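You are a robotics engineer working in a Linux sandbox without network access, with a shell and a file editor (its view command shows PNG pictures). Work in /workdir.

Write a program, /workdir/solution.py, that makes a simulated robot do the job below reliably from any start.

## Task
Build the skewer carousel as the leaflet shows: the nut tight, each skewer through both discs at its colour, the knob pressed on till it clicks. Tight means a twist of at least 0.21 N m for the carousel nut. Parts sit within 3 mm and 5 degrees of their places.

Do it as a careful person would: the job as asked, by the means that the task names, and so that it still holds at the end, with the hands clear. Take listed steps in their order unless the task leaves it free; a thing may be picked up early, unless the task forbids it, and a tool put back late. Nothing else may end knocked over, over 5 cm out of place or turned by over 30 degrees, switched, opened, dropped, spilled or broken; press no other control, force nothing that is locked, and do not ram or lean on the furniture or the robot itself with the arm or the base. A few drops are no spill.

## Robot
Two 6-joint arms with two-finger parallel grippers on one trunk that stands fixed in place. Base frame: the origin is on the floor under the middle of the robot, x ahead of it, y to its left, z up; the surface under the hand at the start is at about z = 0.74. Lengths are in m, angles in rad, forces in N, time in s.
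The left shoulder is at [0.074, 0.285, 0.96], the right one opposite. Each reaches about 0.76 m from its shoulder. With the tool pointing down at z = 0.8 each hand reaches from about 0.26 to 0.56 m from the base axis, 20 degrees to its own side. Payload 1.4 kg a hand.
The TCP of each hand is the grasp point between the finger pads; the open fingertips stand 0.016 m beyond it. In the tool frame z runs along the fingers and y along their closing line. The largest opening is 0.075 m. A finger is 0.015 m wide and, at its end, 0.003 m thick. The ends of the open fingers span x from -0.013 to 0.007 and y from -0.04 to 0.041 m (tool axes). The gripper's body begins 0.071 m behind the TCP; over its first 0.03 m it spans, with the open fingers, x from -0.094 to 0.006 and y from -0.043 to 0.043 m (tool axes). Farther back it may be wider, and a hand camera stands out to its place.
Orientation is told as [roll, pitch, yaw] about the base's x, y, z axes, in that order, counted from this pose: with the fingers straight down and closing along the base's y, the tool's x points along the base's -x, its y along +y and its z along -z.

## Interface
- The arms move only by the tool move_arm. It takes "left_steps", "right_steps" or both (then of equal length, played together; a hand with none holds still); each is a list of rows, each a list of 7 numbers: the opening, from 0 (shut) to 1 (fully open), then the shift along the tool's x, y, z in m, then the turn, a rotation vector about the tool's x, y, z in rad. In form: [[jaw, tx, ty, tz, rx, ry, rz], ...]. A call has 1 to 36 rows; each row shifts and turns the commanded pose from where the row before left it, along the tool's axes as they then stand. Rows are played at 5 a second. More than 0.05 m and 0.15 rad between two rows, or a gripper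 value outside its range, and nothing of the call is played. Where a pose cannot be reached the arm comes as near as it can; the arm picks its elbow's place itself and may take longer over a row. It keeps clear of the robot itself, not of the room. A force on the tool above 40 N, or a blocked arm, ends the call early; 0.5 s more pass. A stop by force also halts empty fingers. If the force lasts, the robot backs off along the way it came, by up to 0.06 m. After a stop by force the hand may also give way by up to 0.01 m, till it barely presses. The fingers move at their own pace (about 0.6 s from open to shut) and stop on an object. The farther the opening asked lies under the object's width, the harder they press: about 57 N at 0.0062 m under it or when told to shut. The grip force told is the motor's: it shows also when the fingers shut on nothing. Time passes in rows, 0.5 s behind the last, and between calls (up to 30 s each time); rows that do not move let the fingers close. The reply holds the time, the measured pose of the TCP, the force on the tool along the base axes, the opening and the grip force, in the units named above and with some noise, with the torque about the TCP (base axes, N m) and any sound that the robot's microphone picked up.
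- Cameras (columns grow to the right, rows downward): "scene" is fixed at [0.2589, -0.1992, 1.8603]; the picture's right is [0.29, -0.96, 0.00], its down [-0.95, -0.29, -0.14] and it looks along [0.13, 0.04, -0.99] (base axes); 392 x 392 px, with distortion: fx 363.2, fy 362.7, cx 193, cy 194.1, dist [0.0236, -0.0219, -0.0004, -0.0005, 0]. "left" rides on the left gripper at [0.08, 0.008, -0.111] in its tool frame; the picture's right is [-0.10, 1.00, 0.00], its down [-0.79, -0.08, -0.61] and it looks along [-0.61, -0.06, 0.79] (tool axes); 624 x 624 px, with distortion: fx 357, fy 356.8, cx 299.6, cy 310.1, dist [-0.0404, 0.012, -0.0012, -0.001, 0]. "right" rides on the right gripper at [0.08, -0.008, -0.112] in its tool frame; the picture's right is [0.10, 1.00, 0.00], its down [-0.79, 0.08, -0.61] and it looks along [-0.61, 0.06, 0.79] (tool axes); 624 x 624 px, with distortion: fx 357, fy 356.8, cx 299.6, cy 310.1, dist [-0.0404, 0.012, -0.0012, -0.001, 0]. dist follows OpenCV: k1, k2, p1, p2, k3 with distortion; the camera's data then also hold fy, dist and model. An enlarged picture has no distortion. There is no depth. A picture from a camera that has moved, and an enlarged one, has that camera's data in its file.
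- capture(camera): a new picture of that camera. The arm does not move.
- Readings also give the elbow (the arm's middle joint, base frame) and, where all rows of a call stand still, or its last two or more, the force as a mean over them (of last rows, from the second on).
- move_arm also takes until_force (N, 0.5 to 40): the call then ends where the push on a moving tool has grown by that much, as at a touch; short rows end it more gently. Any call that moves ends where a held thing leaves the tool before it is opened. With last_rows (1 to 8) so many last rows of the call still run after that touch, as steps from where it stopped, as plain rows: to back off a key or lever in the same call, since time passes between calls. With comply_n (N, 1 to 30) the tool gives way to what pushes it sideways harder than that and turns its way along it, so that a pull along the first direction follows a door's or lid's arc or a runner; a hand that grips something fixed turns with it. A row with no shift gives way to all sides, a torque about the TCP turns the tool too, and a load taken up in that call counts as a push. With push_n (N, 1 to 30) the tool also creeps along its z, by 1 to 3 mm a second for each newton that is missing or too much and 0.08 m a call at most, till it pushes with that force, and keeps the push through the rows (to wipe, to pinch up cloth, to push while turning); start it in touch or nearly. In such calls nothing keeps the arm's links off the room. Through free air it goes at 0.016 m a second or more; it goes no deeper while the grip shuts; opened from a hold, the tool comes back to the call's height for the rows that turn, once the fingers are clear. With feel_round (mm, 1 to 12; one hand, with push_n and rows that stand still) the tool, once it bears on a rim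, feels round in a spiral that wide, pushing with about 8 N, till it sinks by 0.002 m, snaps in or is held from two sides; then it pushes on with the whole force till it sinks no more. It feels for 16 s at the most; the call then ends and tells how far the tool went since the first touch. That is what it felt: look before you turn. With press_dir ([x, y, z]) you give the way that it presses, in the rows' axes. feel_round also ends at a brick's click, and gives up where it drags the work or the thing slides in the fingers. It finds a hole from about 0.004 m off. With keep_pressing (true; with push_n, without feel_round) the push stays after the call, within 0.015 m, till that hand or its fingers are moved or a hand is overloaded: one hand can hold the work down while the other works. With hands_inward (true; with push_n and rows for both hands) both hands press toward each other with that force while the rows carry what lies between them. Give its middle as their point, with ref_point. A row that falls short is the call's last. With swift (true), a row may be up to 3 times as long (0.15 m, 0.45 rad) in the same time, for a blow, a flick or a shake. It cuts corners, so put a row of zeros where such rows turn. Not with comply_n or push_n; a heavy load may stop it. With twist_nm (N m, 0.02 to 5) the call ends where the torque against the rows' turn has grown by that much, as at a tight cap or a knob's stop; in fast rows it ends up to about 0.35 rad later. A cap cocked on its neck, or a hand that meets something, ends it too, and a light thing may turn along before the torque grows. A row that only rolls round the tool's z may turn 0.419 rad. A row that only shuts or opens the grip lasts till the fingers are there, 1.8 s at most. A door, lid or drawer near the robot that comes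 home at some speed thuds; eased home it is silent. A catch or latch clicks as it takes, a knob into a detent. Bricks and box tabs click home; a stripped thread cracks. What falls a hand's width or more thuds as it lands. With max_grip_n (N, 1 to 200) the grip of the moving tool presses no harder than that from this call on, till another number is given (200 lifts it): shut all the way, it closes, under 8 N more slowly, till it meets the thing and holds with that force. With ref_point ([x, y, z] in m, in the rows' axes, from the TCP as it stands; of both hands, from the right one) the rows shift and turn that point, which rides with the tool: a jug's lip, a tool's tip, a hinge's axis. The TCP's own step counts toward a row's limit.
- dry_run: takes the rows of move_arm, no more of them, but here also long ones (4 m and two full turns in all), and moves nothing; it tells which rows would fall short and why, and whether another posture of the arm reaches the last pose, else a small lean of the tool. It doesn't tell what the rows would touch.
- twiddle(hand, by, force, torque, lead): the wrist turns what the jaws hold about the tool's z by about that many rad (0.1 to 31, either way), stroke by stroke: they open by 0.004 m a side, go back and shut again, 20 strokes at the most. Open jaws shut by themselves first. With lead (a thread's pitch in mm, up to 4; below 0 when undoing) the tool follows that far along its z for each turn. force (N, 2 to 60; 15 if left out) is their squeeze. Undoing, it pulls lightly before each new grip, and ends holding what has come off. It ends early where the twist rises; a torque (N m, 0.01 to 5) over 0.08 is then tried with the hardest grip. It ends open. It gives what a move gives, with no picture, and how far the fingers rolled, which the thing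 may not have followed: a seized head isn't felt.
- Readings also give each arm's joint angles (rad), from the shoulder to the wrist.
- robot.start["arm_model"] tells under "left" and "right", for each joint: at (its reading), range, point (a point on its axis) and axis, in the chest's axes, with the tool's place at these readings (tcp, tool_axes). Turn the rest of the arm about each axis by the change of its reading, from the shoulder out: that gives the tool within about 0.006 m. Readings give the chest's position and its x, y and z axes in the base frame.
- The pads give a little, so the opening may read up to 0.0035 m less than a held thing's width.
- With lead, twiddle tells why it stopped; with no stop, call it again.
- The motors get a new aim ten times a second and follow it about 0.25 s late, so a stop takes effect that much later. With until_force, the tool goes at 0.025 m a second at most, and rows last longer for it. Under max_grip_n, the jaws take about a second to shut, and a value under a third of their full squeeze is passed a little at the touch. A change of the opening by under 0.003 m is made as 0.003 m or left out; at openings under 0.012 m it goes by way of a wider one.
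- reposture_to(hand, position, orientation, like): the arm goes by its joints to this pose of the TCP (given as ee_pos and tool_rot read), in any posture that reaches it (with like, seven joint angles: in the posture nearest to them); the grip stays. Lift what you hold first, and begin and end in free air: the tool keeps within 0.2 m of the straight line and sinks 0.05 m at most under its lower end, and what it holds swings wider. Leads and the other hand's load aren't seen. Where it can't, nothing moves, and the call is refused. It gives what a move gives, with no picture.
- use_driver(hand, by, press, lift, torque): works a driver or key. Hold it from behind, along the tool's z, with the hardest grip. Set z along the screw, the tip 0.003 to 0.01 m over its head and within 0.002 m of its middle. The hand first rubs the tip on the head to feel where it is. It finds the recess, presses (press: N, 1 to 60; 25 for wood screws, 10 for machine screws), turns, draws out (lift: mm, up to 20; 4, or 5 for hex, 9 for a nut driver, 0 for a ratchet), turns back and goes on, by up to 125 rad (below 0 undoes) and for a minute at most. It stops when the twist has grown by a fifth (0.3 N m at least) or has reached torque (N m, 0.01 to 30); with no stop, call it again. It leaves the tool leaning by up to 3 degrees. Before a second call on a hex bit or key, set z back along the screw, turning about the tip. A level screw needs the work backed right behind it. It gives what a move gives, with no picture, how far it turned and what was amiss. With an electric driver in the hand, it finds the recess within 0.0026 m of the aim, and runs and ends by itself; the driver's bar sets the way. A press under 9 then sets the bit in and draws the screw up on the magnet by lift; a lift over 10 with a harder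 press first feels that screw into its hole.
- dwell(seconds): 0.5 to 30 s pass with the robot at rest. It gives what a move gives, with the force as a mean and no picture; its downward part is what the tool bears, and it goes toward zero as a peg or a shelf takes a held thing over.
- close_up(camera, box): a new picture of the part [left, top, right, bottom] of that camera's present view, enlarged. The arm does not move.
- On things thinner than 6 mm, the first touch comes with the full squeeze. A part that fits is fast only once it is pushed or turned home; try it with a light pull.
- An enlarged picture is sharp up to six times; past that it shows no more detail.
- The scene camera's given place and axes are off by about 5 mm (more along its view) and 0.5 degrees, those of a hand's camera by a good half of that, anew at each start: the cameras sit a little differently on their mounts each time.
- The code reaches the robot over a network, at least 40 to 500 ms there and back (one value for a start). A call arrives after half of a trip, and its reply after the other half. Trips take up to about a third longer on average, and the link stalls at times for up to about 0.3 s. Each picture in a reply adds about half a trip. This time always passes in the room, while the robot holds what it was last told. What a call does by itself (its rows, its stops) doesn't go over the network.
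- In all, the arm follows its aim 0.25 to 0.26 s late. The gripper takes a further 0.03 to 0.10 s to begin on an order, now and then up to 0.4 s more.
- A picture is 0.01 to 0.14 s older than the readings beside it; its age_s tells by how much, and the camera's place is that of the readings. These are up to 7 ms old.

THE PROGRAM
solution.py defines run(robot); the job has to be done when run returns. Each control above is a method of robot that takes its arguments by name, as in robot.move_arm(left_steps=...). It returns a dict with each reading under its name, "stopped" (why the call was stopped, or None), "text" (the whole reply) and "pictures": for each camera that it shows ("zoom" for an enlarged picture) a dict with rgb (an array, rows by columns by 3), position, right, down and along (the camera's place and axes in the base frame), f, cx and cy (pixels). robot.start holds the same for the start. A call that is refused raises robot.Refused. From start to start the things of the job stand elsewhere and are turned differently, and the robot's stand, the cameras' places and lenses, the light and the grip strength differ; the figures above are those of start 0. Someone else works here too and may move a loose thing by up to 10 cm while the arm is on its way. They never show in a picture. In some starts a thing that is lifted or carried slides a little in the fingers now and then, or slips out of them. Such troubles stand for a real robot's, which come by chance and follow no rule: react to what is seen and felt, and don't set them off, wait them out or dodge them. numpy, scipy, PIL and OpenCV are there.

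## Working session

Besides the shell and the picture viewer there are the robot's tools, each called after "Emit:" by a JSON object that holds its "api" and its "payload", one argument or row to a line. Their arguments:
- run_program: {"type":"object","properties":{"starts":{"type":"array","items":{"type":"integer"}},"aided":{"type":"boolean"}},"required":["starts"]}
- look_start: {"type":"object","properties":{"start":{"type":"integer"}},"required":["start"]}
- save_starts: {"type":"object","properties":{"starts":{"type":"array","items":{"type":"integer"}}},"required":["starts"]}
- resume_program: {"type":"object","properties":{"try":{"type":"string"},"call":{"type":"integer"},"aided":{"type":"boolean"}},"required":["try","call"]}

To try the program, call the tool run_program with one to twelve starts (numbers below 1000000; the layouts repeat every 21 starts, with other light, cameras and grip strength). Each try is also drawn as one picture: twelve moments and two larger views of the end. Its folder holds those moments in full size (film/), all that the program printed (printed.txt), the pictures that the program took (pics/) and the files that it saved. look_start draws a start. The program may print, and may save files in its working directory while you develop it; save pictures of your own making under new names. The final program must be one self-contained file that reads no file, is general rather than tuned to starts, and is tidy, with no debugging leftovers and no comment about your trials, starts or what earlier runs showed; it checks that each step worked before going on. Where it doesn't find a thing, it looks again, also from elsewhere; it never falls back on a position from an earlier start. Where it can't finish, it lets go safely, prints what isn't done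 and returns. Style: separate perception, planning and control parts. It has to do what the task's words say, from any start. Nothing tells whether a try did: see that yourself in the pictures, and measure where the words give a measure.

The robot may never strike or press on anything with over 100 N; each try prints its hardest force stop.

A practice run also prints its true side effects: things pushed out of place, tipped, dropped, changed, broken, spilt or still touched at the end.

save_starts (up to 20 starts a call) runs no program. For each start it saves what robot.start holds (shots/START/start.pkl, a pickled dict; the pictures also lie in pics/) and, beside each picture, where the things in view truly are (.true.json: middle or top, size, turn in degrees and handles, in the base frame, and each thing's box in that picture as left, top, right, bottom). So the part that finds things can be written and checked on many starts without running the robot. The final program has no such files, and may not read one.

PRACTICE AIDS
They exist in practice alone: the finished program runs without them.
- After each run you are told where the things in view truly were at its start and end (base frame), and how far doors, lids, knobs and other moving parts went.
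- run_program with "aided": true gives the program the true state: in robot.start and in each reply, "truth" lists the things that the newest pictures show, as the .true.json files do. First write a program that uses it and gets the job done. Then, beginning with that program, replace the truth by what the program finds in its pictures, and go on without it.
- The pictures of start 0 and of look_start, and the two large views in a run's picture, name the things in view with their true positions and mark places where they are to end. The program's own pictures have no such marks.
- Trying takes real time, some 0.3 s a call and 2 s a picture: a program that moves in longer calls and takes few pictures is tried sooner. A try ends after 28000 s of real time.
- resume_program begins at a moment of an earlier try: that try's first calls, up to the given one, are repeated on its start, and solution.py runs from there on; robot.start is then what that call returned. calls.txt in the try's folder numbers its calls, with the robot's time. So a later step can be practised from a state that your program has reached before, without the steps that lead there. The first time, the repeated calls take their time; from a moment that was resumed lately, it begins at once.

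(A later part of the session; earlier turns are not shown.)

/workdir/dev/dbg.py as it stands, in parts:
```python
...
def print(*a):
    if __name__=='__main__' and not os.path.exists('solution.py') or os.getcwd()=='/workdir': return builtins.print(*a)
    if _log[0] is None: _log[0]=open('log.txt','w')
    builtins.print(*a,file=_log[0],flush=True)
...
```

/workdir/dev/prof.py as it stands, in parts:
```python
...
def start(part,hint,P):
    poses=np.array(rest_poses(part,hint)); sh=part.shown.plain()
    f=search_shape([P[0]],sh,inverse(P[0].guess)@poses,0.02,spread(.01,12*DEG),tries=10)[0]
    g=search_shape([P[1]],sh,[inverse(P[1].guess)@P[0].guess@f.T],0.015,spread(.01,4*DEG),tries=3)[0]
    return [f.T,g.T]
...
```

Emit:
{"api": "run_program", "payload": {
  "starts": [2109,2111,2114,2116,2118]
}}

```text
start 2109: the program ran to its end; ended at 1593 s after 934 calls; force stops 0; side effects: none; picture: runs/074_start2109/film.png
truly, at the start (base frame, m): carousel foot middle [0.554, -0.007, 0.835], turned 82.0 degrees; drip pan middle [0.393, -0.243, 0.758], turned -87.0 degrees; short spacer middle [0.466, 0.403, 0.753], turned -163.0 degrees; silver skewer disc middle [0.534, 0.209, 0.758], turned -90.0 degrees; long spacer middle [0.559, 0.33, 0.778], turned 138.0 degrees; black skewer disc middle [0.368, 0.209, 0.758], turned -90.0 degrees; brass collar middle [0.309, 0.369, 0.755], turned -108.0 degrees; red skewer middle [0.338, -0.393, 0.809], turned -87.0 degrees; green skewer middle [0.409, -0.389, 0.809], turned -87.0 degrees; red skewer middle [0.374, -0.391, 0.809], turned -87.0 degrees; green skewer middle [0.517, -0.384, 0.809], turned -87.0 degrees; red skewer middle [0.445, -0.387, 0.809], turned -87.0 degrees; green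 skewer middle [0.553, -0.382, 0.809], turned -87.0 degrees; red skewer middle [0.481, -0.385, 0.809], turned -87.0 degrees; green skewer middle [0.589, -0.38, 0.809], turned -87.0 degrees; carousel nut middle [0.538, -0.192, 0.755], turned -87.0 degrees
truly, at the end (base frame, m): carousel foot middle [0.398, 0.006, 0.835], turned 83.0 degrees; drip pan middle [0.398, 0.006, 0.762], turned -97.0 degrees; short spacer middle [0.398, 0.006, 0.78], turned 83.0 degrees; silver skewer disc middle [0.398, 0.006, 0.798], turned -97.0 degrees; long spacer middle [0.398, 0.006, 0.838], turned 82.0 degrees; black skewer disc middle [0.398, 0.006, 0.878], turned -98.0 degrees; brass collar middle [0.398, 0.006, 0.895], turned 172.0 degrees; red skewer middle [0.342, 0.014, 0.833], turned -22.0 degrees; green skewer middle [0.443, 0.039, 0.833], turned -21.0 degrees; red skewer middle [0.406, 0.061, 0.833], turned -7.0 degrees; green skewer middle [0.431, -0.039, 0.833], turned -37.0 degrees; red skewer middle [0.454, -0.001, 0.833], turned -52.0 degrees; green skewer middle [0.354, -0.028, 0.833], turned -37.0 degrees; red skewer middle [0.39, -0.05, 0.833], turned -37.0 degrees; green skewer middle [0.364, 0.051, 0.833], turned -22.0 degrees; carousel nut middle [0.398, 0.006, 0.909], turned -63.0 degrees
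The nut is tight: 0.30 N m.
The carousel is built.

start 2111: the program ran to its end; ended at 1421 s after 984 calls; force stops 0; side effects: none; picture: runs/074_start2111/film.png
truly, at the start (base frame, m): carousel foot middle [0.43, -0.02, 0.835], turned -89.0 degrees; drip pan middle [0.3, -0.247, 0.758], turned -88.0 degrees; short spacer middle [0.408, 0.376, 0.756], turned -76.0 degrees; silver skewer disc middle [0.475, 0.229, 0.758], turned -91.0 degrees; long spacer middle [0.485, 0.397, 0.778], turned -61.0 degrees; black skewer disc middle [0.308, 0.247, 0.758], turned 9.0 degrees; brass collar middle [0.266, 0.4, 0.755], turned 41.0 degrees; red skewer middle [0.29, -0.379, 0.809], turned -90.0 degrees; green skewer middle [0.362, -0.379, 0.809], turned -90.0 degrees; red skewer middle [0.326, -0.379, 0.809], turned -90.0 degrees; green skewer middle [0.47, -0.379, 0.809], turned -90.0 degrees; red skewer middle [0.398, -0.379, 0.809], turned -90.0 degrees; green skewer middle [0.506, -0.379, 0.809], turned -90.0 degrees; red skewer middle [0.434, -0.379, 0.809], turned -90.0 degrees; green skewer middle [0.542, -0.379, 0.809], turned -90.0 degrees; carousel nut middle [0.585, -0.186, 0.749], turned 112.0 degrees
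truly, at the end (base frame, m): carousel foot middle [0.408, -0.009, 0.835], turned -91.0 degrees; drip pan middle [0.408, -0.009, 0.762], turned -91.0 degrees; short spacer middle [0.408, -0.009, 0.78], turned -91.0 degrees; silver skewer disc middle [0.408, -0.009, 0.798], turned -91.0 degrees; long spacer middle [0.408, -0.009, 0.838], turned -90.0 degrees; black skewer disc middle [0.408, -0.009, 0.878], turned -1.0 degrees; brass collar middle [0.408, -0.009, 0.895], turned -91.0 degrees; red skewer middle [0.406, -0.066, 0.833], turned -34.0 degrees; red skewer middle [0.351, -0.009, 0.833], turned -21.0 degrees; green skewer middle [0.369, 0.031, 0.833], turned -32.0 degrees; red skewer middle [0.464, -0.011, 0.833], turned -46.0 degrees; green skewer middle [0.367, -0.049, 0.833], turned -35.0 degrees; red skewer middle [0.41, 0.047, 0.833], turned -2.0 degrees; green skewer middle [0.447, -0.05, 0.833], turned -47.0 degrees; carousel nut middle [0.408, -0.009, 0.909], turned 129.0 degrees; lifting knob middle [0.408, -0.009, 0.933], turned -84.0 degrees
The nut is tight: 0.30 N m.
The carousel is built.

start 2114: the program ran to its end; ended at 1474 s after 898 calls; force stops 0; side effects: none; picture: runs/074_start2114/film.png
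truly, at the start (base frame, m): carousel foot middle [0.502, 0.141, 0.835], turned 7.0 degrees; drip pan middle [0.389, -0.091, 0.758], turned -85.0 degrees; short spacer middle [0.297, 0.502, 0.753], turned 77.0 degrees; silver skewer disc middle [0.555, 0.363, 0.758], turned -162.0 degrees; long spacer middle [0.592, 0.495, 0.778], turned -105.0 degrees; black skewer disc middle [0.382, 0.354, 0.758], turned -90.0 degrees; brass collar middle [0.367, 0.542, 0.754], turned 33.0 degrees; red skewer middle [0.339, -0.243, 0.809], turned -85.0 degrees; green skewer middle [0.411, -0.237, 0.809], turned -85.0 degrees; red skewer middle [0.375, -0.24, 0.809], turned -85.0 degrees; green skewer middle [0.518, -0.227, 0.809], turned -85.0 degrees; red skewer middle [0.446, -0.233, 0.809], turned -85.0 degrees; green skewer middle [0.554, -0.224, 0.809], turned -85.0 degrees; red skewer middle [0.482, -0.23, 0.809], turned -85.0 degrees; green skewer middle [0.59, -0.221, 0.809], turned -85.0 degrees; carousel nut middle [0.572, -0.058, 0.755], turned 1.0 degrees
truly, at the end (base frame, m): carousel foot middle [0.368, 0.111, 0.835], turned 5.0 degrees; drip pan middle [0.368, 0.111, 0.762], turned -85.0 degrees; short spacer middle [0.368, 0.111, 0.78], turned -85.0 degrees; silver skewer disc middle [0.368, 0.111, 0.798], turned -175.0 degrees; long spacer middle [0.368, 0.111, 0.838], turned -175.0 degrees; black skewer disc middle [0.368, 0.111, 0.878], turned -176.0 degrees; brass collar middle [0.368, 0.111, 0.895], turned -85.0 degrees; red skewer middle [0.424, 0.116, 0.833], turned -81.0 degrees; green skewer middle [0.41, 0.075, 0.833], turned -66.0 degrees; red skewer middle [0.371, 0.056, 0.833], turned -36.0 degrees; green skewer middle [0.406, 0.154, 0.833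], turned -50.0 degrees; red skewer middle [0.364, 0.167, 0.833], turned -50.0 degrees; green skewer middle [0.327, 0.148, 0.833], turned -37.0 degrees; red skewer middle [0.312, 0.107, 0.833], turned -36.0 degrees; green skewer middle [0.332, 0.068, 0.833], turned -52.0 degrees; carousel nut middle [0.368, 0.111, 0.909], turned -27.0 degrees
The nut is tight: 0.30 N m.
The carousel is built.

start 2116: the program ran to its end; ended at 1402 s after 868 calls; force stops 0; side effects: none; picture: runs/074_start2116/film.png
truly, at the start (base frame, m): carousel foot middle [0.489, 0.046, 0.835], turned -92.0 degrees; drip pan middle [0.39, -0.205, 0.758], turned 7.0 degrees; short spacer middle [0.364, 0.427, 0.756], turned 3.0 degrees; silver skewer disc middle [0.57, 0.261, 0.758], turned -91.0 degrees; long spacer middle [0.602, 0.378, 0.778], turned -67.0 degrees; black skewer disc middle [0.404, 0.264, 0.758], turned -91.0 degrees; brass collar middle [0.525, 0.453, 0.753], turned -3.0 degrees; red skewer middle [0.387, -0.344, 0.809], turned -87.0 degrees; green skewer middle [0.459, -0.34, 0.809], turned -87.0 degrees; red skewer middle [0.423, -0.342, 0.809], turned -87.0 degrees; green skewer middle [0.567, -0.334, 0.809], turned -87.0 degrees; red skewer middle [0.495, -0.338, 0.809], turned -87.0 degrees; green skewer middle [0.603, -0.332, 0.809], turned -87.0 degrees; red skewer middle [0.531, -0.336, 0.809], turned -87.0 degrees; green skewer middle [0.639, -0.33, 0.809], turned -87.0 degrees; carousel nut middle [0.693, -0.114, 0.747], turned 98.0 degrees
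truly, at the end (base frame, m): carousel foot middle [0.386, 0.003, 0.835], turned -93.0 degrees; drip pan middle [0.386, 0.003, 0.762], turned -3.0 degrees; short spacer middle [0.386, 0.002, 0.78], turned -93.0 degrees; silver skewer disc middle [0.386, 0.002, 0.798], turned -94.0 degrees; black skewer disc middle [0.386, 0.002, 0.878], turned -94.0 degrees; brass collar middle [0.386, 0.002, 0.895], turned -94.0 degrees; red skewer middle [0.441, -0.001, 0.833], turned -60.0 degrees; green skewer middle [0.422, -0.041, 0.833], turned -46.0 degrees; red skewer middle [0.381, -0.054, 0.833], turned -45.0 degrees; green skewer middle [0.427, 0.038, 0.833], turned -44.0 degrees; red skewer middle [0.33, 0.005, 0.833], turned -31.0 degrees; green skewer middle [0.349, 0.044, 0.833], turned -28.0 degrees; red skewer middle [0.39, 0.057, 0.833], turned -14.0 degrees; green skewer middle [0.344, -0.035, 0.833], turned -43.0 degrees; carousel nut middle [0.386, 0.003, 0.909], turned 125.0 degrees; lifting knob middle [0.386, 0.003, 0.933], turned 73.0 degrees
The nut is tight: 0.33 N m.
The carousel is built.

start 2118: the program ran to its end; ended at 1844 s after 934 calls; force stops 0; side effects: none; picture: runs/074_start2118/film.png
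truly, at the start (base frame, m): carousel foot middle [0.484, 0.088, 0.835], turned -13.0 degrees; drip pan middle [0.399, -0.155, 0.758], turned -87.0 degrees; short spacer middle [0.393, 0.441, 0.756], turned -42.0 degrees; silver skewer disc middle [0.541, 0.358, 0.758], turned 71.0 degrees; long spacer middle [0.635, 0.5, 0.77], turned 8.0 degrees; black skewer disc middle [0.321, 0.323, 0.758], turned 173.0 degrees; brass collar middle [0.296, 0.501, 0.755], turned -129.0 degrees; red skewer middle [0.345, -0.306, 0.809], turned -87.0 degrees; green skewer middle [0.416, -0.302, 0.809], turned -87.0 degrees; red skewer middle [0.381, -0.304, 0.809], turned -87.0 degrees; green skewer middle [0.524, -0.295, 0.809], turned -87.0 degrees; red skewer middle [0.452, -0.299, 0.809], turned -87.0 degrees; green skewer middle [0.56, -0.293, 0.809], turned -87.0 degrees; red skewer middle [0.488, -0.297, 0.809], turned -87.0 degrees; green skewer middle [0.596, -0.291, 0.809], turned -87.0 degrees; carousel nut middle [0.612, -0.141, 0.755], turned -147.0 degrees
truly, at the end (base frame, m): carousel foot middle [0.369, 0.042, 0.835], turned -15.0 degrees; drip pan middle [0.369, 0.042, 0.762], turned -105.0 degrees; short spacer middle [0.37, 0.042, 0.78], turned -105.0 degrees; silver skewer disc middle [0.369, 0.042, 0.798], turned -16.0 degrees; long spacer middle [0.37, 0.042, 0.838], turned -15.0 degrees; black skewer disc middle [0.369, 0.042, 0.878], turned 75.0 degrees; brass collar middle [0.369, 0.042, 0.895], turned 165.0 degrees; red skewer middle [0.425, 0.028, 0.833], turned -11.0 degrees; green skewer middle [0.397, -0.007, 0.833], turned -40.0 degrees; red skewer middle [0.383, 0.096, 0.833], turned -24.0 degrees; green skewer middle [0.418, 0.07,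 0.833], turned -42.0 degrees; red skewer middle [0.354, -0.012, 0.833], turned -40.0 degrees; green skewer middle [0.34, 0.09, 0.833], turned -42.0 degrees; red skewer middle [0.315, 0.055, 0.833], turned -41.0 degrees; green skewer middle [0.32, 0.013, 0.833], turned -41.0 degrees; carousel nut middle [0.369, 0.042, 0.909], turned -136.0 degrees
The nut is tight: 0.39 N m.
The carousel is built.
```

View /workdir/runs/074_start2118/film.png

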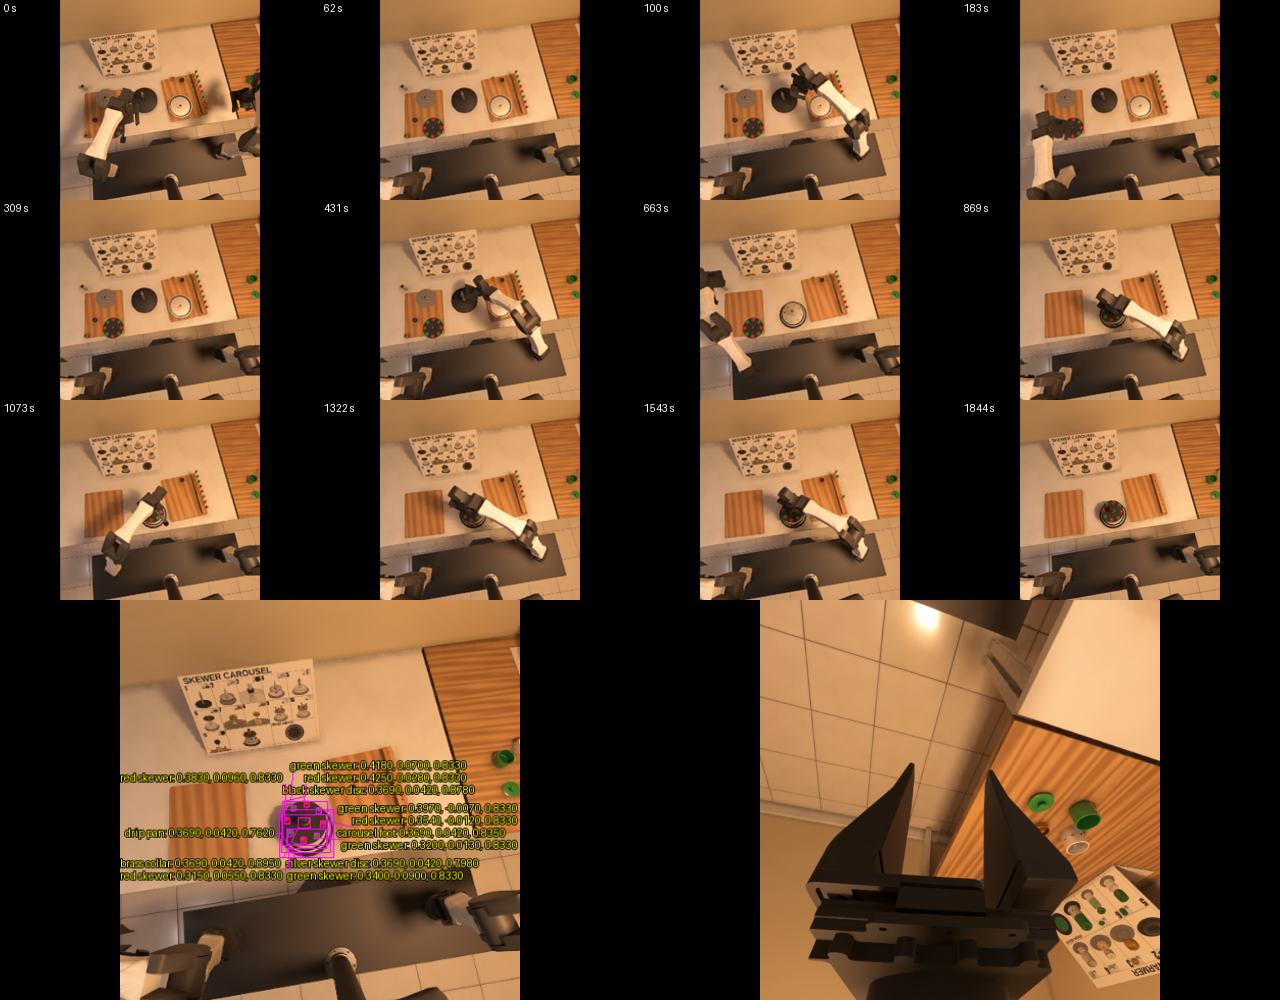

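```bash
cd /workdir; ls runs/074_start2118 runs/074_start2118/film; tail -5 runs/074_start2118/calls.txt | cut -c1-250; for d in runs/074*; do grep -c "" $d/calls.txt; grep -i "snap\|click\|thud\|heard" $d/calls.txt | cut -c1-200; done
```

```text
runs/074_start2118:
calls.txt
film
film.png
pics
printed.txt
solution.py

runs/074_start2118/film:
00_0s.png
01_62s.png
02_100s.png
03_183s.png
04_309s.png
05_431s.png
06_663s.png
07_869s.png
08_1073s.png
09_1322s.png
10_1543s.png
11_1844s.png
930 1831.3 s move_arm
931 1832.9 s move_arm
932 1834.6 s move_arm
933 1835.7 s reposture_to
934 1844.0 s move_arm
934
984
898
868
934
```

```bash
cd /workdir; cat > dev/last.py <<'E'
import sys,glob,cv2,numpy as np
rows=[]
for d in sorted(glob.glob('/workdir/runs/%s*'%sys.argv[1])):
    fs=sorted(glob.glob(d+'/pics/*zoom*.png'),key=lambda f:int(f.split('/')[-1].split('_')[0]))[-2:]
    ims=[]
    for f in fs:
        im=cv2.resize(cv2.imread(f),(300,300),interpolation=cv2.INTER_AREA); im=(255*(im/255.)**0.7).astype('uint8')
        cv2.putText(im,d.split('start')[-1]+' '+f.split('/')[-1][:4],(4,16),0,.5,(0,255,255),1); ims.append(im)
    rows.append(np.vstack(ims))
cv2.imwrite('/workdir/pics/m.png',np.hstack(rows))
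E
python3 dev/last.py 074; ls runs/074_start2118/pics | tail -4
```

```text
976_zoom.json
976_zoom.png
982_zoom.json
982_zoom.png
```

View /workdir/pics/m.png

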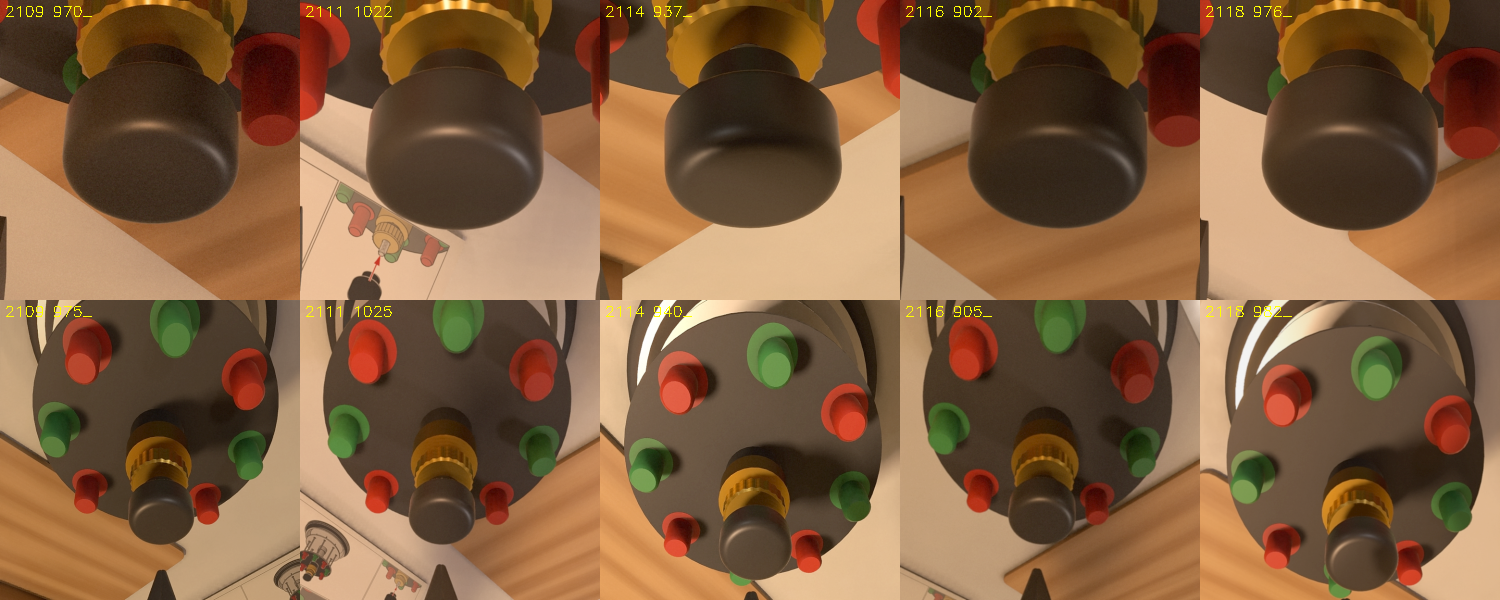

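Emit:
{"api": "run_program", "payload": {
  "starts": [2119,2121,2123,2125,2127]
}}

```text
start 2119: the program ran to its end; ended at 1450 s after 933 calls; force stops 0; side effects: none; picture: runs/075_start2119/film.png
truly, at the start (base frame, m): carousel foot middle [0.517, 0.051, 0.835], turned -91.0 degrees; drip pan middle [0.321, -0.158, 0.758], turned -1.0 degrees; short spacer middle [0.469, 0.432, 0.756], turned -69.0 degrees; silver skewer disc middle [0.526, 0.254, 0.758], turned -88.0 degrees; long spacer middle [0.553, 0.382, 0.778], turned -179.0 degrees; black skewer disc middle [0.36, 0.25, 0.758], turned -88.0 degrees; brass collar middle [0.347, 0.411, 0.755], turned -34.0 degrees; red skewer middle [0.334, -0.327, 0.809], turned -88.0 degrees; green skewer middle [0.405, -0.325, 0.809], turned -88.0 degrees; red skewer middle [0.369, -0.326, 0.809], turned -88.0 degrees; green skewer middle [0.513, -0.321, 0.809], turned -88.0 degrees; red skewer middle [0.441, -0.324, 0.809], turned -88.0 degrees; green skewer middle [0.549, -0.32, 0.809], turned -88.0 degrees; red skewer middle [0.477, -0.322, 0.809], turned -88.0 degrees; green skewer middle [0.585, -0.319, 0.809], turned -88.0 degrees; carousel nut middle [0.51, -0.15, 0.755], turned -112.0 degrees
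truly, at the end (base frame, m): carousel foot middle [0.382, 0.016, 0.835], turned -93.0 degrees; drip pan middle [0.382, 0.017, 0.762], turned -3.0 degrees; short spacer middle [0.382, 0.017, 0.78], turned -93.0 degrees; silver skewer disc middle [0.382, 0.016, 0.798], turned -93.0 degrees; long spacer middle [0.382, 0.016, 0.838], turned 86.0 degrees; black skewer disc middle [0.382, 0.016, 0.878], turned -94.0 degrees; brass collar middle [0.382, 0.016, 0.895], turned -95.0 degrees; red skewer middle [0.438, 0.011, 0.833], turned -49.0 degrees; green skewer middle [0.424, 0.052, 0.833], turned -48.0 degrees; red skewer middle [0.327, 0.021, 0.833], turned -18.0 degrees; green skewer middle [0.418, -0.027, 0.833], turned -48.0 degrees; red skewer middle [0.377, -0.04, 0.833], turned -46.0 degrees; green skewer middle [0.347, 0.059, 0.833], turned -29.0 degrees; red skewer middle [0.386, 0.072, 0.833], turned -32.0 degrees; green skewer middle [0.34, -0.021, 0.833], turned -32.0 degrees; carousel nut middle [0.382, 0.016, 0.909], turned -126.0 degrees
The nut is tight: 0.31 N m.
The carousel is built.

start 2121: the program ran to its end; ended at 1558 s after 881 calls; force stops 0; side effects: none; picture: runs/075_start2121/film.png
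truly, at the start (base frame, m): carousel foot middle [0.462, -0.052, 0.835], turned -88.0 degrees; drip pan middle [0.411, -0.295, 0.758], turned 16.0 degrees; short spacer middle [0.496, 0.338, 0.756], turned -105.0 degrees; silver skewer disc middle [0.564, 0.169, 0.758], turned -86.0 degrees; long spacer middle [0.619, 0.296, 0.778], turned -16.0 degrees; black skewer disc middle [0.393, 0.171, 0.758], turned 16.0 degrees; brass collar middle [0.315, 0.294, 0.755], turned 178.0 degrees; red skewer middle [0.338, -0.435, 0.809], turned -87.0 degrees; green skewer middle [0.41, -0.432, 0.809], turned -87.0 degrees; red skewer middle [0.374, -0.434, 0.809], turned -87.0 degrees; green skewer middle [0.517, -0.427, 0.809], turned -87.0 degrees; red skewer middle [0.446, -0.43, 0.809], turned -87.0 degrees; green skewer middle [0.553, -0.425, 0.809], turned -87.0 degrees; red skewer middle [0.481, -0.429, 0.809], turned -87.0 degrees; green skewer middle [0.589, -0.424, 0.809], turned -87.0 degrees; carousel nut middle [0.55, -0.273, 0.755], turned 122.0 degrees
truly, at the end (base frame, m): carousel foot middle [0.377, -0.025, 0.835], turned -82.0 degrees; drip pan middle [0.377, -0.025, 0.762], turned 8.0 degrees; short spacer middle [0.377, -0.025, 0.78], turned -172.0 degrees; silver skewer disc middle [0.377, -0.025, 0.798], turned -83.0 degrees; black skewer disc middle [0.377, -0.025, 0.878], turned 7.0 degrees; brass collar middle [0.377, -0.025, 0.895], turned -173.0 degrees; red skewer middle [0.385, -0.082, 0.833], turned -20.0 degrees; green skewer middle [0.421, -0.061, 0.833], turned -36.0 degrees; red skewer middle [0.321, -0.033, 0.833], turned -21.0 degrees; green skewer middle [0.411, 0.018, 0.833], turned -21.0 degrees; red skewer middle [0.432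, -0.019, 0.833], turned -37.0 degrees; green skewer middle [0.333, 0.009, 0.833], turned -21.0 degrees; red skewer middle [0.37, 0.029, 0.833], turned -6.0 degrees; green skewer middle [0.342, -0.07, 0.833], turned -36.0 degrees; carousel nut middle [0.377, -0.025, 0.909], turned 136.0 degrees; lifting knob middle [0.377, -0.025, 0.933], turned 176.0 degrees
The nut is tight: 0.33 N m.
The carousel is built.

start 2123: the program ran to its end; ended at 1550 s after 981 calls; force stops 0; side effects: none; picture: runs/075_start2123/film.png
truly, at the start (base frame, m): carousel foot middle [0.505, 0.136, 0.835], turned 6.0 degrees; drip pan middle [0.399, -0.089, 0.758], turned -90.0 degrees; short spacer middle [0.379, 0.47, 0.756], turned 173.0 degrees; silver skewer disc middle [0.525, 0.34, 0.758], turned -91.0 degrees; long spacer middle [0.6, 0.442, 0.778], turned -131.0 degrees; black skewer disc middle [0.359, 0.342, 0.758], turned -91.0 degrees; brass collar middle [0.348, 0.536, 0.752], turned 47.0 degrees; red skewer middle [0.337, -0.237, 0.809], turned -90.0 degrees; green skewer middle [0.409, -0.236, 0.809], turned -90.0 degrees; red skewer middle [0.373, -0.236, 0.809], turned -90.0 degrees; green skewer middle [0.517, -0.236, 0.809], turned -90.0 degrees; red skewer middle [0.445, -0.236, 0.809], turned -90.0 degrees; green skewer middle [0.553, -0.235, 0.809], turned -90.0 degrees; red skewer middle [0.481, -0.236, 0.809], turned -90.0 degrees; green skewer middle [0.589, -0.235, 0.809], turned -90.0 degrees; carousel nut middle [0.591, -0.054, 0.755], turned 143.0 degrees
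truly, at the end (base frame, m): carousel foot middle [0.36, 0.113, 0.835], turned 5.0 degrees; drip pan middle [0.361, 0.113, 0.762], turned -85.0 degrees; short spacer middle [0.361, 0.113, 0.78], turned 95.0 degrees; silver skewer disc middle [0.361, 0.113, 0.798], turned -85.0 degrees; black skewer disc middle [0.36, 0.113, 0.878], turned -176.0 degrees; brass collar middle [0.36, 0.113, 0.895], turned -86.0 degrees; red skewer middle [0.415, 0.118, 0.833], turned -42.0 degrees; green skewer middle [0.402, 0.077, 0.833], turned -71.0 degrees; red skewer middle [0.356, 0.169, 0.833], turned -56.0 degrees; green skewer middle [0.397, 0.155, 0.833], turned -55.0 degrees; red skewer middle [0.304, 0.109, 0.833], turned -41.0 degrees; green skewer middle [0.318, 0.148, 0.833], turned -42.0 degrees; red skewer middle [0.364, 0.056, 0.833], turned -42.0 degrees; green skewer middle [0.323, 0.07, 0.833], turned -42.0 degrees; carousel nut middle [0.36, 0.113, 0.909], turned 122.0 degrees; lifting knob middle [0.36, 0.113, 0.933], turned -102.0 degrees
The nut is tight: 0.40 N m.
The carousel is built.

start 2125: the program ran to its end; ended at 1640 s after 914 calls; force stops 0; side effects: none; picture: runs/075_start2125/film.png
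truly, at the start (base frame, m): carousel foot middle [0.476, -0.012, 0.835], turned -86.0 degrees; drip pan middle [0.394, -0.255, 0.758], turned -85.0 degrees; short spacer middle [0.477, 0.34, 0.756], turned -90.0 degrees; silver skewer disc middle [0.544, 0.207, 0.758], turned -94.0 degrees; long spacer middle [0.59, 0.428, 0.754], turned 177.0 degrees; black skewer disc middle [0.359, 0.222, 0.758], turned 58.0 degrees; brass collar middle [0.327, 0.371, 0.755], turned 137.0 degrees; red skewer middle [0.343, -0.407, 0.809], turned -85.0 degrees; green skewer middle [0.414, -0.401, 0.809], turned -85.0 degrees; red skewer middle [0.378, -0.404, 0.809], turned -85.0 degrees; green skewer middle [0.522, -0.392, 0.809], turned -85.0 degrees; red skewer middle [0.45, -0.398, 0.809], turned -85.0 degrees; green skewer middle [0.558, -0.39, 0.809], turned -85.0 degrees; red skewer middle [0.486, -0.395, 0.809], turned -85.0 degrees; green skewer middle [0.594, -0.387, 0.809], turned -85.0 degrees; carousel nut middle [0.598, -0.181, 0.755], turned 2.0 degrees
truly, at the end (base frame, m): carousel foot middle [0.402, -0.006, 0.835], turned -86.0 degrees; drip pan middle [0.402, -0.006, 0.762], turned -86.0 degrees; short spacer middle [0.402, -0.006, 0.78], turned -176.0 degrees; silver skewer disc middle [0.402, -0.006, 0.798], turned -88.0 degrees; long spacer middle [0.402, -0.006, 0.838], turned -177.0 degrees; black skewer disc middle [0.402, -0.006, 0.878], turned 2.0 degrees; brass collar middle [0.402, -0.006, 0.895], turned 2.0 degrees; red skewer middle [0.347, -0.009, 0.833], turned -22.0 degrees; green skewer middle [0.442, -0.045, 0.833], turned -38.0 degrees; red skewer middle [0.404, -0.063, 0.833], turned -38.0 degrees; green skewer middle [0.364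, -0.048, 0.833], turned -38.0 degrees; red skewer middle [0.458, -0.004, 0.833], turned -39.0 degrees; green skewer middle [0.362, 0.032, 0.833], turned -23.0 degrees; red skewer middle [0.4, 0.049, 0.833], turned 6.0 degrees; green skewer middle [0.44, 0.034, 0.833], turned -39.0 degrees; carousel nut middle [0.402, -0.006, 0.909], turned -155.0 degrees
Trouble at "put the long spacer on": the long spacer is not where it was
The nut is tight: 0.37 N m.
The carousel is built.

start 2127: the program ran to its end; ended at 1780 s after 888 calls; force stops 1, the hardest at 44 N; side effects: none; picture: runs/075_start2127/film.png
truly, at the start (base frame, m): carousel foot middle [0.512, 0.146, 0.835], turned -85.0 degrees; drip pan middle [0.394, -0.108, 0.758], turned -88.0 degrees; short spacer middle [0.427, 0.551, 0.756], turned 27.0 degrees; silver skewer disc middle [0.565, 0.384, 0.758], turned -85.0 degrees; long spacer middle [0.621, 0.53, 0.778], turned -178.0 degrees; black skewer disc middle [0.395, 0.387, 0.758], turned 11.0 degrees; brass collar middle [0.371, 0.531, 0.755], turned -9.0 degrees; red skewer middle [0.337, -0.257, 0.809], turned -88.0 degrees; green skewer middle [0.409, -0.254, 0.809], turned -88.0 degrees; red skewer middle [0.373, -0.256, 0.809], turned -88.0 degrees; green skewer middle [0.516, -0.25, 0.809], turned -88.0 degrees; red skewer middle [0.445, -0.253, 0.809], turned -88.0 degrees; green skewer middle [0.552, -0.248, 0.809], turned -88.0 degrees; red skewer middle [0.481, -0.251, 0.809], turned -88.0 degrees; green skewer middle [0.588, -0.247, 0.809], turned -88.0 degrees; carousel nut middle [0.595, -0.092, 0.755], turned 69.0 degrees
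truly, at the end (base frame, m): carousel foot middle [0.365, 0.087, 0.835], turned -85.0 degrees; drip pan middle [0.365, 0.087, 0.762], turned -85.0 degrees; short spacer middle [0.365, 0.087, 0.78], turned -85.0 degrees; silver skewer disc middle [0.365, 0.087, 0.798], turned -175.0 degrees; long spacer middle [0.365, 0.087, 0.838], turned 94.0 degrees; black skewer disc middle [0.365, 0.087, 0.878], turned 4.0 degrees; brass collar middle [0.365, 0.087, 0.895], turned -86.0 degrees; red skewer middle [0.31, 0.083, 0.833], turned -69.0 degrees; green skewer middle [0.407, 0.049, 0.833], turned -53.0 degrees; red skewer middle [0.369, 0.031, 0.833], turned -23.0 degrees; green skewer middle [0.329, 0.043, 0.833], turned -38.0 degrees; red skewer middle [0.362, 0.142, 0.833], turned -22.0 degrees; green skewer middle [0.324, 0.123, 0.833], turned -38.0 degrees; red skewer middle [0.422, 0.091, 0.833], turned -23.0 degrees; green skewer middle [0.402, 0.128, 0.833], turned -35.0 degrees; carousel nut middle [0.365, 0.087, 0.909], turned 64.0 degrees
The nut is tight: 0.29 N m.
The carousel is built.
```

```bash
cd /workdir; cp solution.py final_074.py; python3 dev/last.py 075; grep -n -v "move_arm$\|close_up$\|reposture_to$" runs/075_start2127/calls.txt | head; tail -22 runs/075_start2127/calls.txt; cat runs/075_start2127/printed.txt; ls runs/075_start2127/pics | wc -l;  ls runs/075_start2127/film
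```

```text
867 1729.9 s reposture_to
868 1738.0 s move_arm
869 1739.5 s move_arm
870 1747.3 s move_arm
871 1747.6 s close_up
872 1749.4 s move_arm
873 1750.9 s move_arm
874 1752.2 s move_arm
875 1753.2 s move_arm
876 1755.1 s move_arm
877 1756.8 s move_arm
878 1758.5 s move_arm
879 1760.1 s move_arm
880 1761.8 s move_arm
881 1763.5 s move_arm
882 1765.2 s move_arm
883 1767.1 s move_arm
884 1768.1 s move_arm
885 1769.6 s move_arm
886 1771.1 s move_arm
887 1772.2 s reposture_to
888 1779.9 s move_arm
The nut is tight: 0.29 N m.
The carousel is built.
506
00_0s.png
01_41s.png
02_124s.png
03_196s.png
04_295s.png
05_412s.png
06_632s.png
07_872s.png
08_1087s.png
09_1283s.png
10_1577s.png
11_1780s.png
```

View /workdir/pics/m.png

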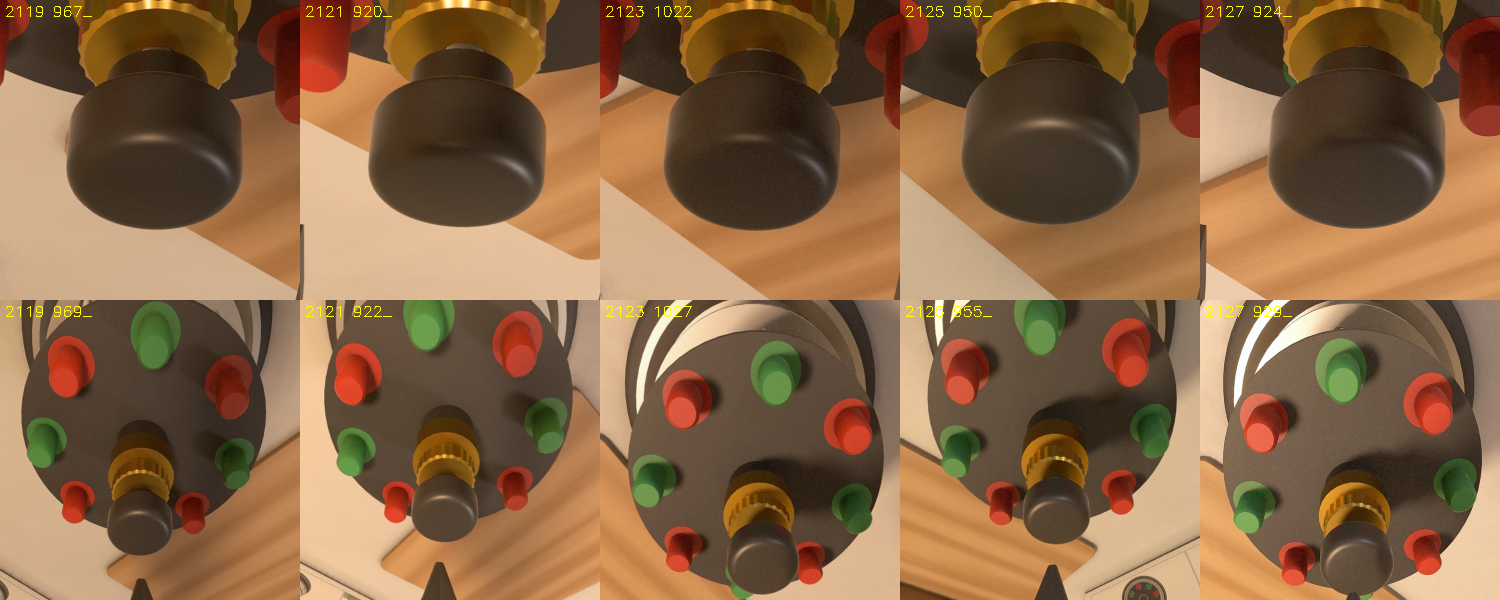

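View /workdir/runs/075_start2127/film.png

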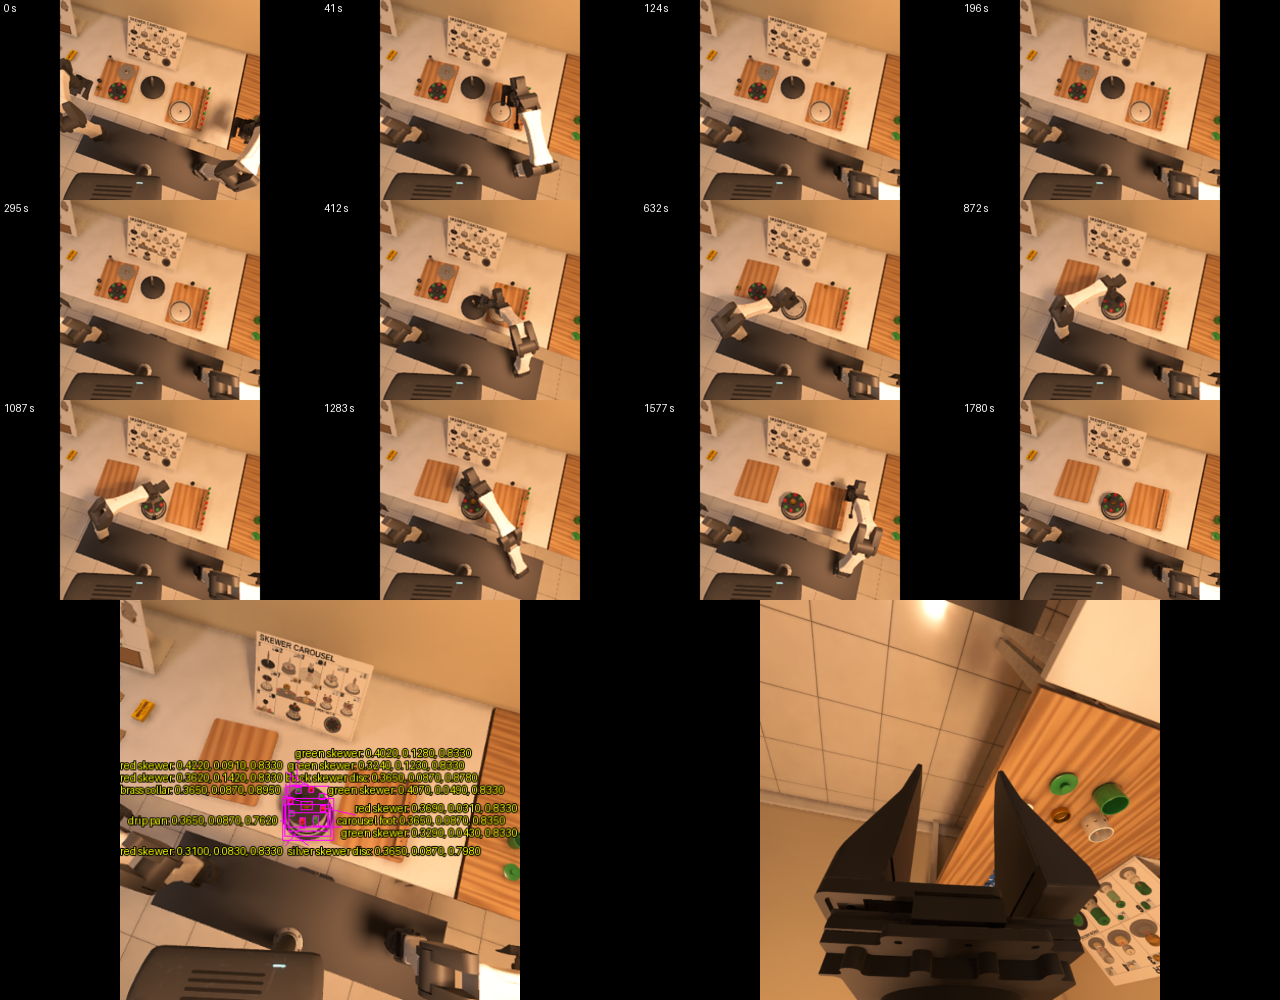

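```bash
cd /workdir; cat > solution.py <<'E'
def run(robot):
    print([l for l in robot.start.get('text','').split('\n') if 'stop' in l or 'force' in l or 'heard' in l])
E
```

```text
(no output)
```

Emit:
{"api": "resume_program", "payload": {
  "try": "075_start2127",
  "call": 882
}}

```text
start 2127: the program ran to its end; ended at 1765 s after 0 calls; force stops 0; side effects: carousel knob is still touched; picture: runs/076_start2127/film.png
truly, at the start (base frame, m): carousel foot middle [0.512, 0.146, 0.835], turned -85.0 degrees; drip pan middle [0.394, -0.108, 0.758], turned -88.0 degrees; short spacer middle [0.427, 0.551, 0.756], turned 27.0 degrees; silver skewer disc middle [0.565, 0.384, 0.758], turned -85.0 degrees; long spacer middle [0.621, 0.53, 0.778], turned -178.0 degrees; black skewer disc middle [0.395, 0.387, 0.758], turned 11.0 degrees; brass collar middle [0.371, 0.531, 0.755], turned -9.0 degrees; red skewer middle [0.337, -0.257, 0.809], turned -88.0 degrees; green skewer middle [0.409, -0.254, 0.809], turned -88.0 degrees; red skewer middle [0.373, -0.256, 0.809], turned -88.0 degrees; green skewer middle [0.516, -0.25, 0.809], turned -88.0 degrees; red skewer middle [0.445, -0.253, 0.809], turned -88.0 degrees; green skewer middle [0.552, -0.248, 0.809], turned -88.0 degrees; red skewer middle [0.481, -0.251, 0.809], turned -88.0 degrees; green skewer middle [0.588, -0.247, 0.809], turned -88.0 degrees; carousel nut middle [0.595, -0.092, 0.755], turned 69.0 degrees
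truly, at the end (base frame, m): carousel foot middle [0.365, 0.087, 0.835], turned -85.0 degrees; drip pan middle [0.365, 0.087, 0.762], turned -85.0 degrees; short spacer middle [0.365, 0.087, 0.78], turned -85.0 degrees; silver skewer disc middle [0.365, 0.087, 0.798], turned -175.0 degrees; long spacer middle [0.365, 0.087, 0.838], turned 94.0 degrees; black skewer disc middle [0.365, 0.087, 0.878], turned 4.0 degrees; brass collar middle [0.365, 0.087, 0.895], turned -86.0 degrees; red skewer middle [0.31, 0.083, 0.833], turned -69.0 degrees; red skewer middle [0.369, 0.031, 0.833], turned -23.0 degrees; green skewer middle [0.329, 0.043, 0.833], turned -38.0 degrees; red skewer middle [0.362, 0.142, 0.833], turned -22.0 degrees; green skewer middle [0.324, 0.123, 0.833], turned -38.0 degrees; carousel nut middle [0.365, 0.087, 0.909], turned 64.0 degrees; lifting knob middle [0.364, 0.086, 0.932], turned -3.0 degrees; skewer board middle [0.458, -0.147, 0.761], turned -88.0 degrees; wheel board middle [0.478, 0.426, 0.744], turned -85.0 degrees
['left_ft_force: [-5.6, 1.2, 36.4]', 'left_grasp_force: 41.6', 'right_ft_force: [0.9, 0.1, -0.1]', 'right_grasp_force: 0.1']
```

```bash
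cd /workdir; for f in $(grep -l "HEARD.*snap" runs/0[4-7]*/log.txt); do echo "$(echo $f | cut -d/ -f2) $(grep "^press " $f | tr '\n' ' ') $(grep " press off\|HEARD.*snap" $f | sed -E 's/.*HEARD.*/SNAP/; s/.*off \[ *([-0-9.]+) +([-0-9.]+) +([-0-9.]+) *\].*F \[ *([-0-9.]+) +([-0-9.]+) +([-0-9.]+) *\].*gap [-0-9.]+/\3:\6/' | tr '\n' ' ')"; done | cut -c1-200
cat > solution.py <<'E'
def run(robot):
    print([l for l in robot.start.get('text','').split('\n') if 'stop' in l or 'ft_force' in l or 'heard' in l], robot.start.get('heard'))
E
```

```text
041_start36 press left lean 20  3.:5.9 2.3:6.3 1.5:7.8 1.8:14.8 1.2:12.9 SNAP -0.4:18. 
042_start24 press left lean 20  1.6:2.4 1.:8.4 0.3:12.8 0.:11. SNAP -1.7:15.7 
042_start26 press right lean 20  3.9:-0.8 3.2:7.9 2.9:11.7 2.4:8.5 1.7:14. SNAP 0.5:18.6 
042_start53 press right lean 20  2.:9.4 0.8:13. 0.:16.5 SNAP -0.7:15.6 
043_start28 press right lean 20  2.4:3.8 2.5:5.2 0.8:13.1 SNAP -0.9:15.3 
043_start29 press right lean 20  1.8:8.6 1.2:9.3 0.5:14.6 SNAP -0.9:16.3 
043_start31 press right lean 10  3.4:7.2 2.9:7.8 SNAP 1.2:10.6 
053_start44 press left lean 10  2.3:2.7 1.2:7.8 0.4:13.3 SNAP -0.6:13.6 
057_start35 press left lean 10  3.3:5.9 2.3:12.2 1.5:13.4 SNAP 0.3:19.9 
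057_start37 press right lean 20  1.4:7.5 0.6:11.5 -0.4:14.9 SNAP -1.5:15.8 
057_start38 press left lean 10  2.:3.8 1.2:11.9 SNAP -0.3:14.7 
057_start39 press left lean 10  1.9:6.2 1.:9.2 -0.4:12.3 SNAP -0.8:15. 
057_start40 press right lean 20  3.:1.2 2.3:10.7 1.:13.4 0.7:12. 0.4:15.4 SNAP -1.6:17.4 
061_start1016 press right lean 20  2.2:2.7 1.7:7.8 1.1:11.5 0.2:14.6 SNAP -0.8:17.4 
061_start1024 press right lean 20  2.3:6.3 1.3:10.5 0.8:13.3 0.1:15.8 SNAP -0.9:15.5 
061_start1025 press left lean 10  1.:9.6 0.4:11.9 SNAP -0.9:14.6 
061_start1034 press left lean 20  1.4:8.9 0.1:8. -0.3:13.9 -0.5:13.6 SNAP -1.7:18.9 
061_start97 press right lean 20  2.3:5.8 1.7:9.8 0.7:10.9 0.2:13. SNAP -1.1:14.7 
```

Emit:
{"api": "resume_program", "payload": {
  "try": "075_start2127",
  "call": 883
}}

```text
start 2127: the program ran to its end; ended at 1767 s after 0 calls; force stops 1, the hardest at 44 N; side effects: carousel knob is still touched; picture: runs/077_start2127/film.png
truly, at the start (base frame, m): carousel foot middle [0.512, 0.146, 0.835], turned -85.0 degrees; drip pan middle [0.394, -0.108, 0.758], turned -88.0 degrees; short spacer middle [0.427, 0.551, 0.756], turned 27.0 degrees; silver skewer disc middle [0.565, 0.384, 0.758], turned -85.0 degrees; long spacer middle [0.621, 0.53, 0.778], turned -178.0 degrees; black skewer disc middle [0.395, 0.387, 0.758], turned 11.0 degrees; brass collar middle [0.371, 0.531, 0.755], turned -9.0 degrees; red skewer middle [0.337, -0.257, 0.809], turned -88.0 degrees; green skewer middle [0.409, -0.254, 0.809], turned -88.0 degrees; red skewer middle [0.373, -0.256, 0.809], turned -88.0 degrees; green skewer middle [0.516, -0.25, 0.809], turned -88.0 degrees; red skewer middle [0.445, -0.253, 0.809], turned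 -88.0 degrees; green skewer middle [0.552, -0.248, 0.809], turned -88.0 degrees; red skewer middle [0.481, -0.251, 0.809], turned -88.0 degrees; green skewer middle [0.588, -0.247, 0.809], turned -88.0 degrees; carousel nut middle [0.595, -0.092, 0.755], turned 69.0 degrees
truly, at the end (base frame, m): carousel foot middle [0.365, 0.087, 0.835], turned -85.0 degrees; drip pan middle [0.365, 0.087, 0.762], turned -85.0 degrees; silver skewer disc middle [0.365, 0.087, 0.798], turned -175.0 degrees; black skewer disc middle [0.365, 0.087, 0.878], turned 4.0 degrees; brass collar middle [0.365, 0.087, 0.895], turned -86.0 degrees; red skewer middle [0.31, 0.083, 0.833], turned -69.0 degrees; green skewer middle [0.407, 0.049, 0.833], turned -53.0 degrees; red skewer middle [0.369, 0.031, 0.833], turned -23.0 degrees; green skewer middle [0.329, 0.043, 0.833], turned -38.0 degrees; red skewer middle [0.362, 0.142, 0.833], turned -22.0 degrees; green skewer middle [0.324, 0.123, 0.833], turned -38.0 degrees; red skewer middle [0.422, 0.091, 0.833], turned -23.0 degrees; green skewer middle [0.402, 0.128, 0.833], turned -35.0 degrees; carousel nut middle [0.365, 0.087, 0.909], turned 64.0 degrees; lifting knob middle [0.365, 0.087, 0.933], turned -3.0 degrees; skewer board middle [0.458, -0.147, 0.761], turned -88.0 degrees
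['left_ft_force: [-1.9, -0.2, 16.9]', 'right_ft_force: [0.3, 2.1, -1.6]', 'heard: snap', 'stops so far: 1, the hardest at 44 N', 'stopped in row 4 (left hand): the force on the tool passed its limit at 44 N (the readings are from after the stop); the commanded pose is now the measured one'] snap
```

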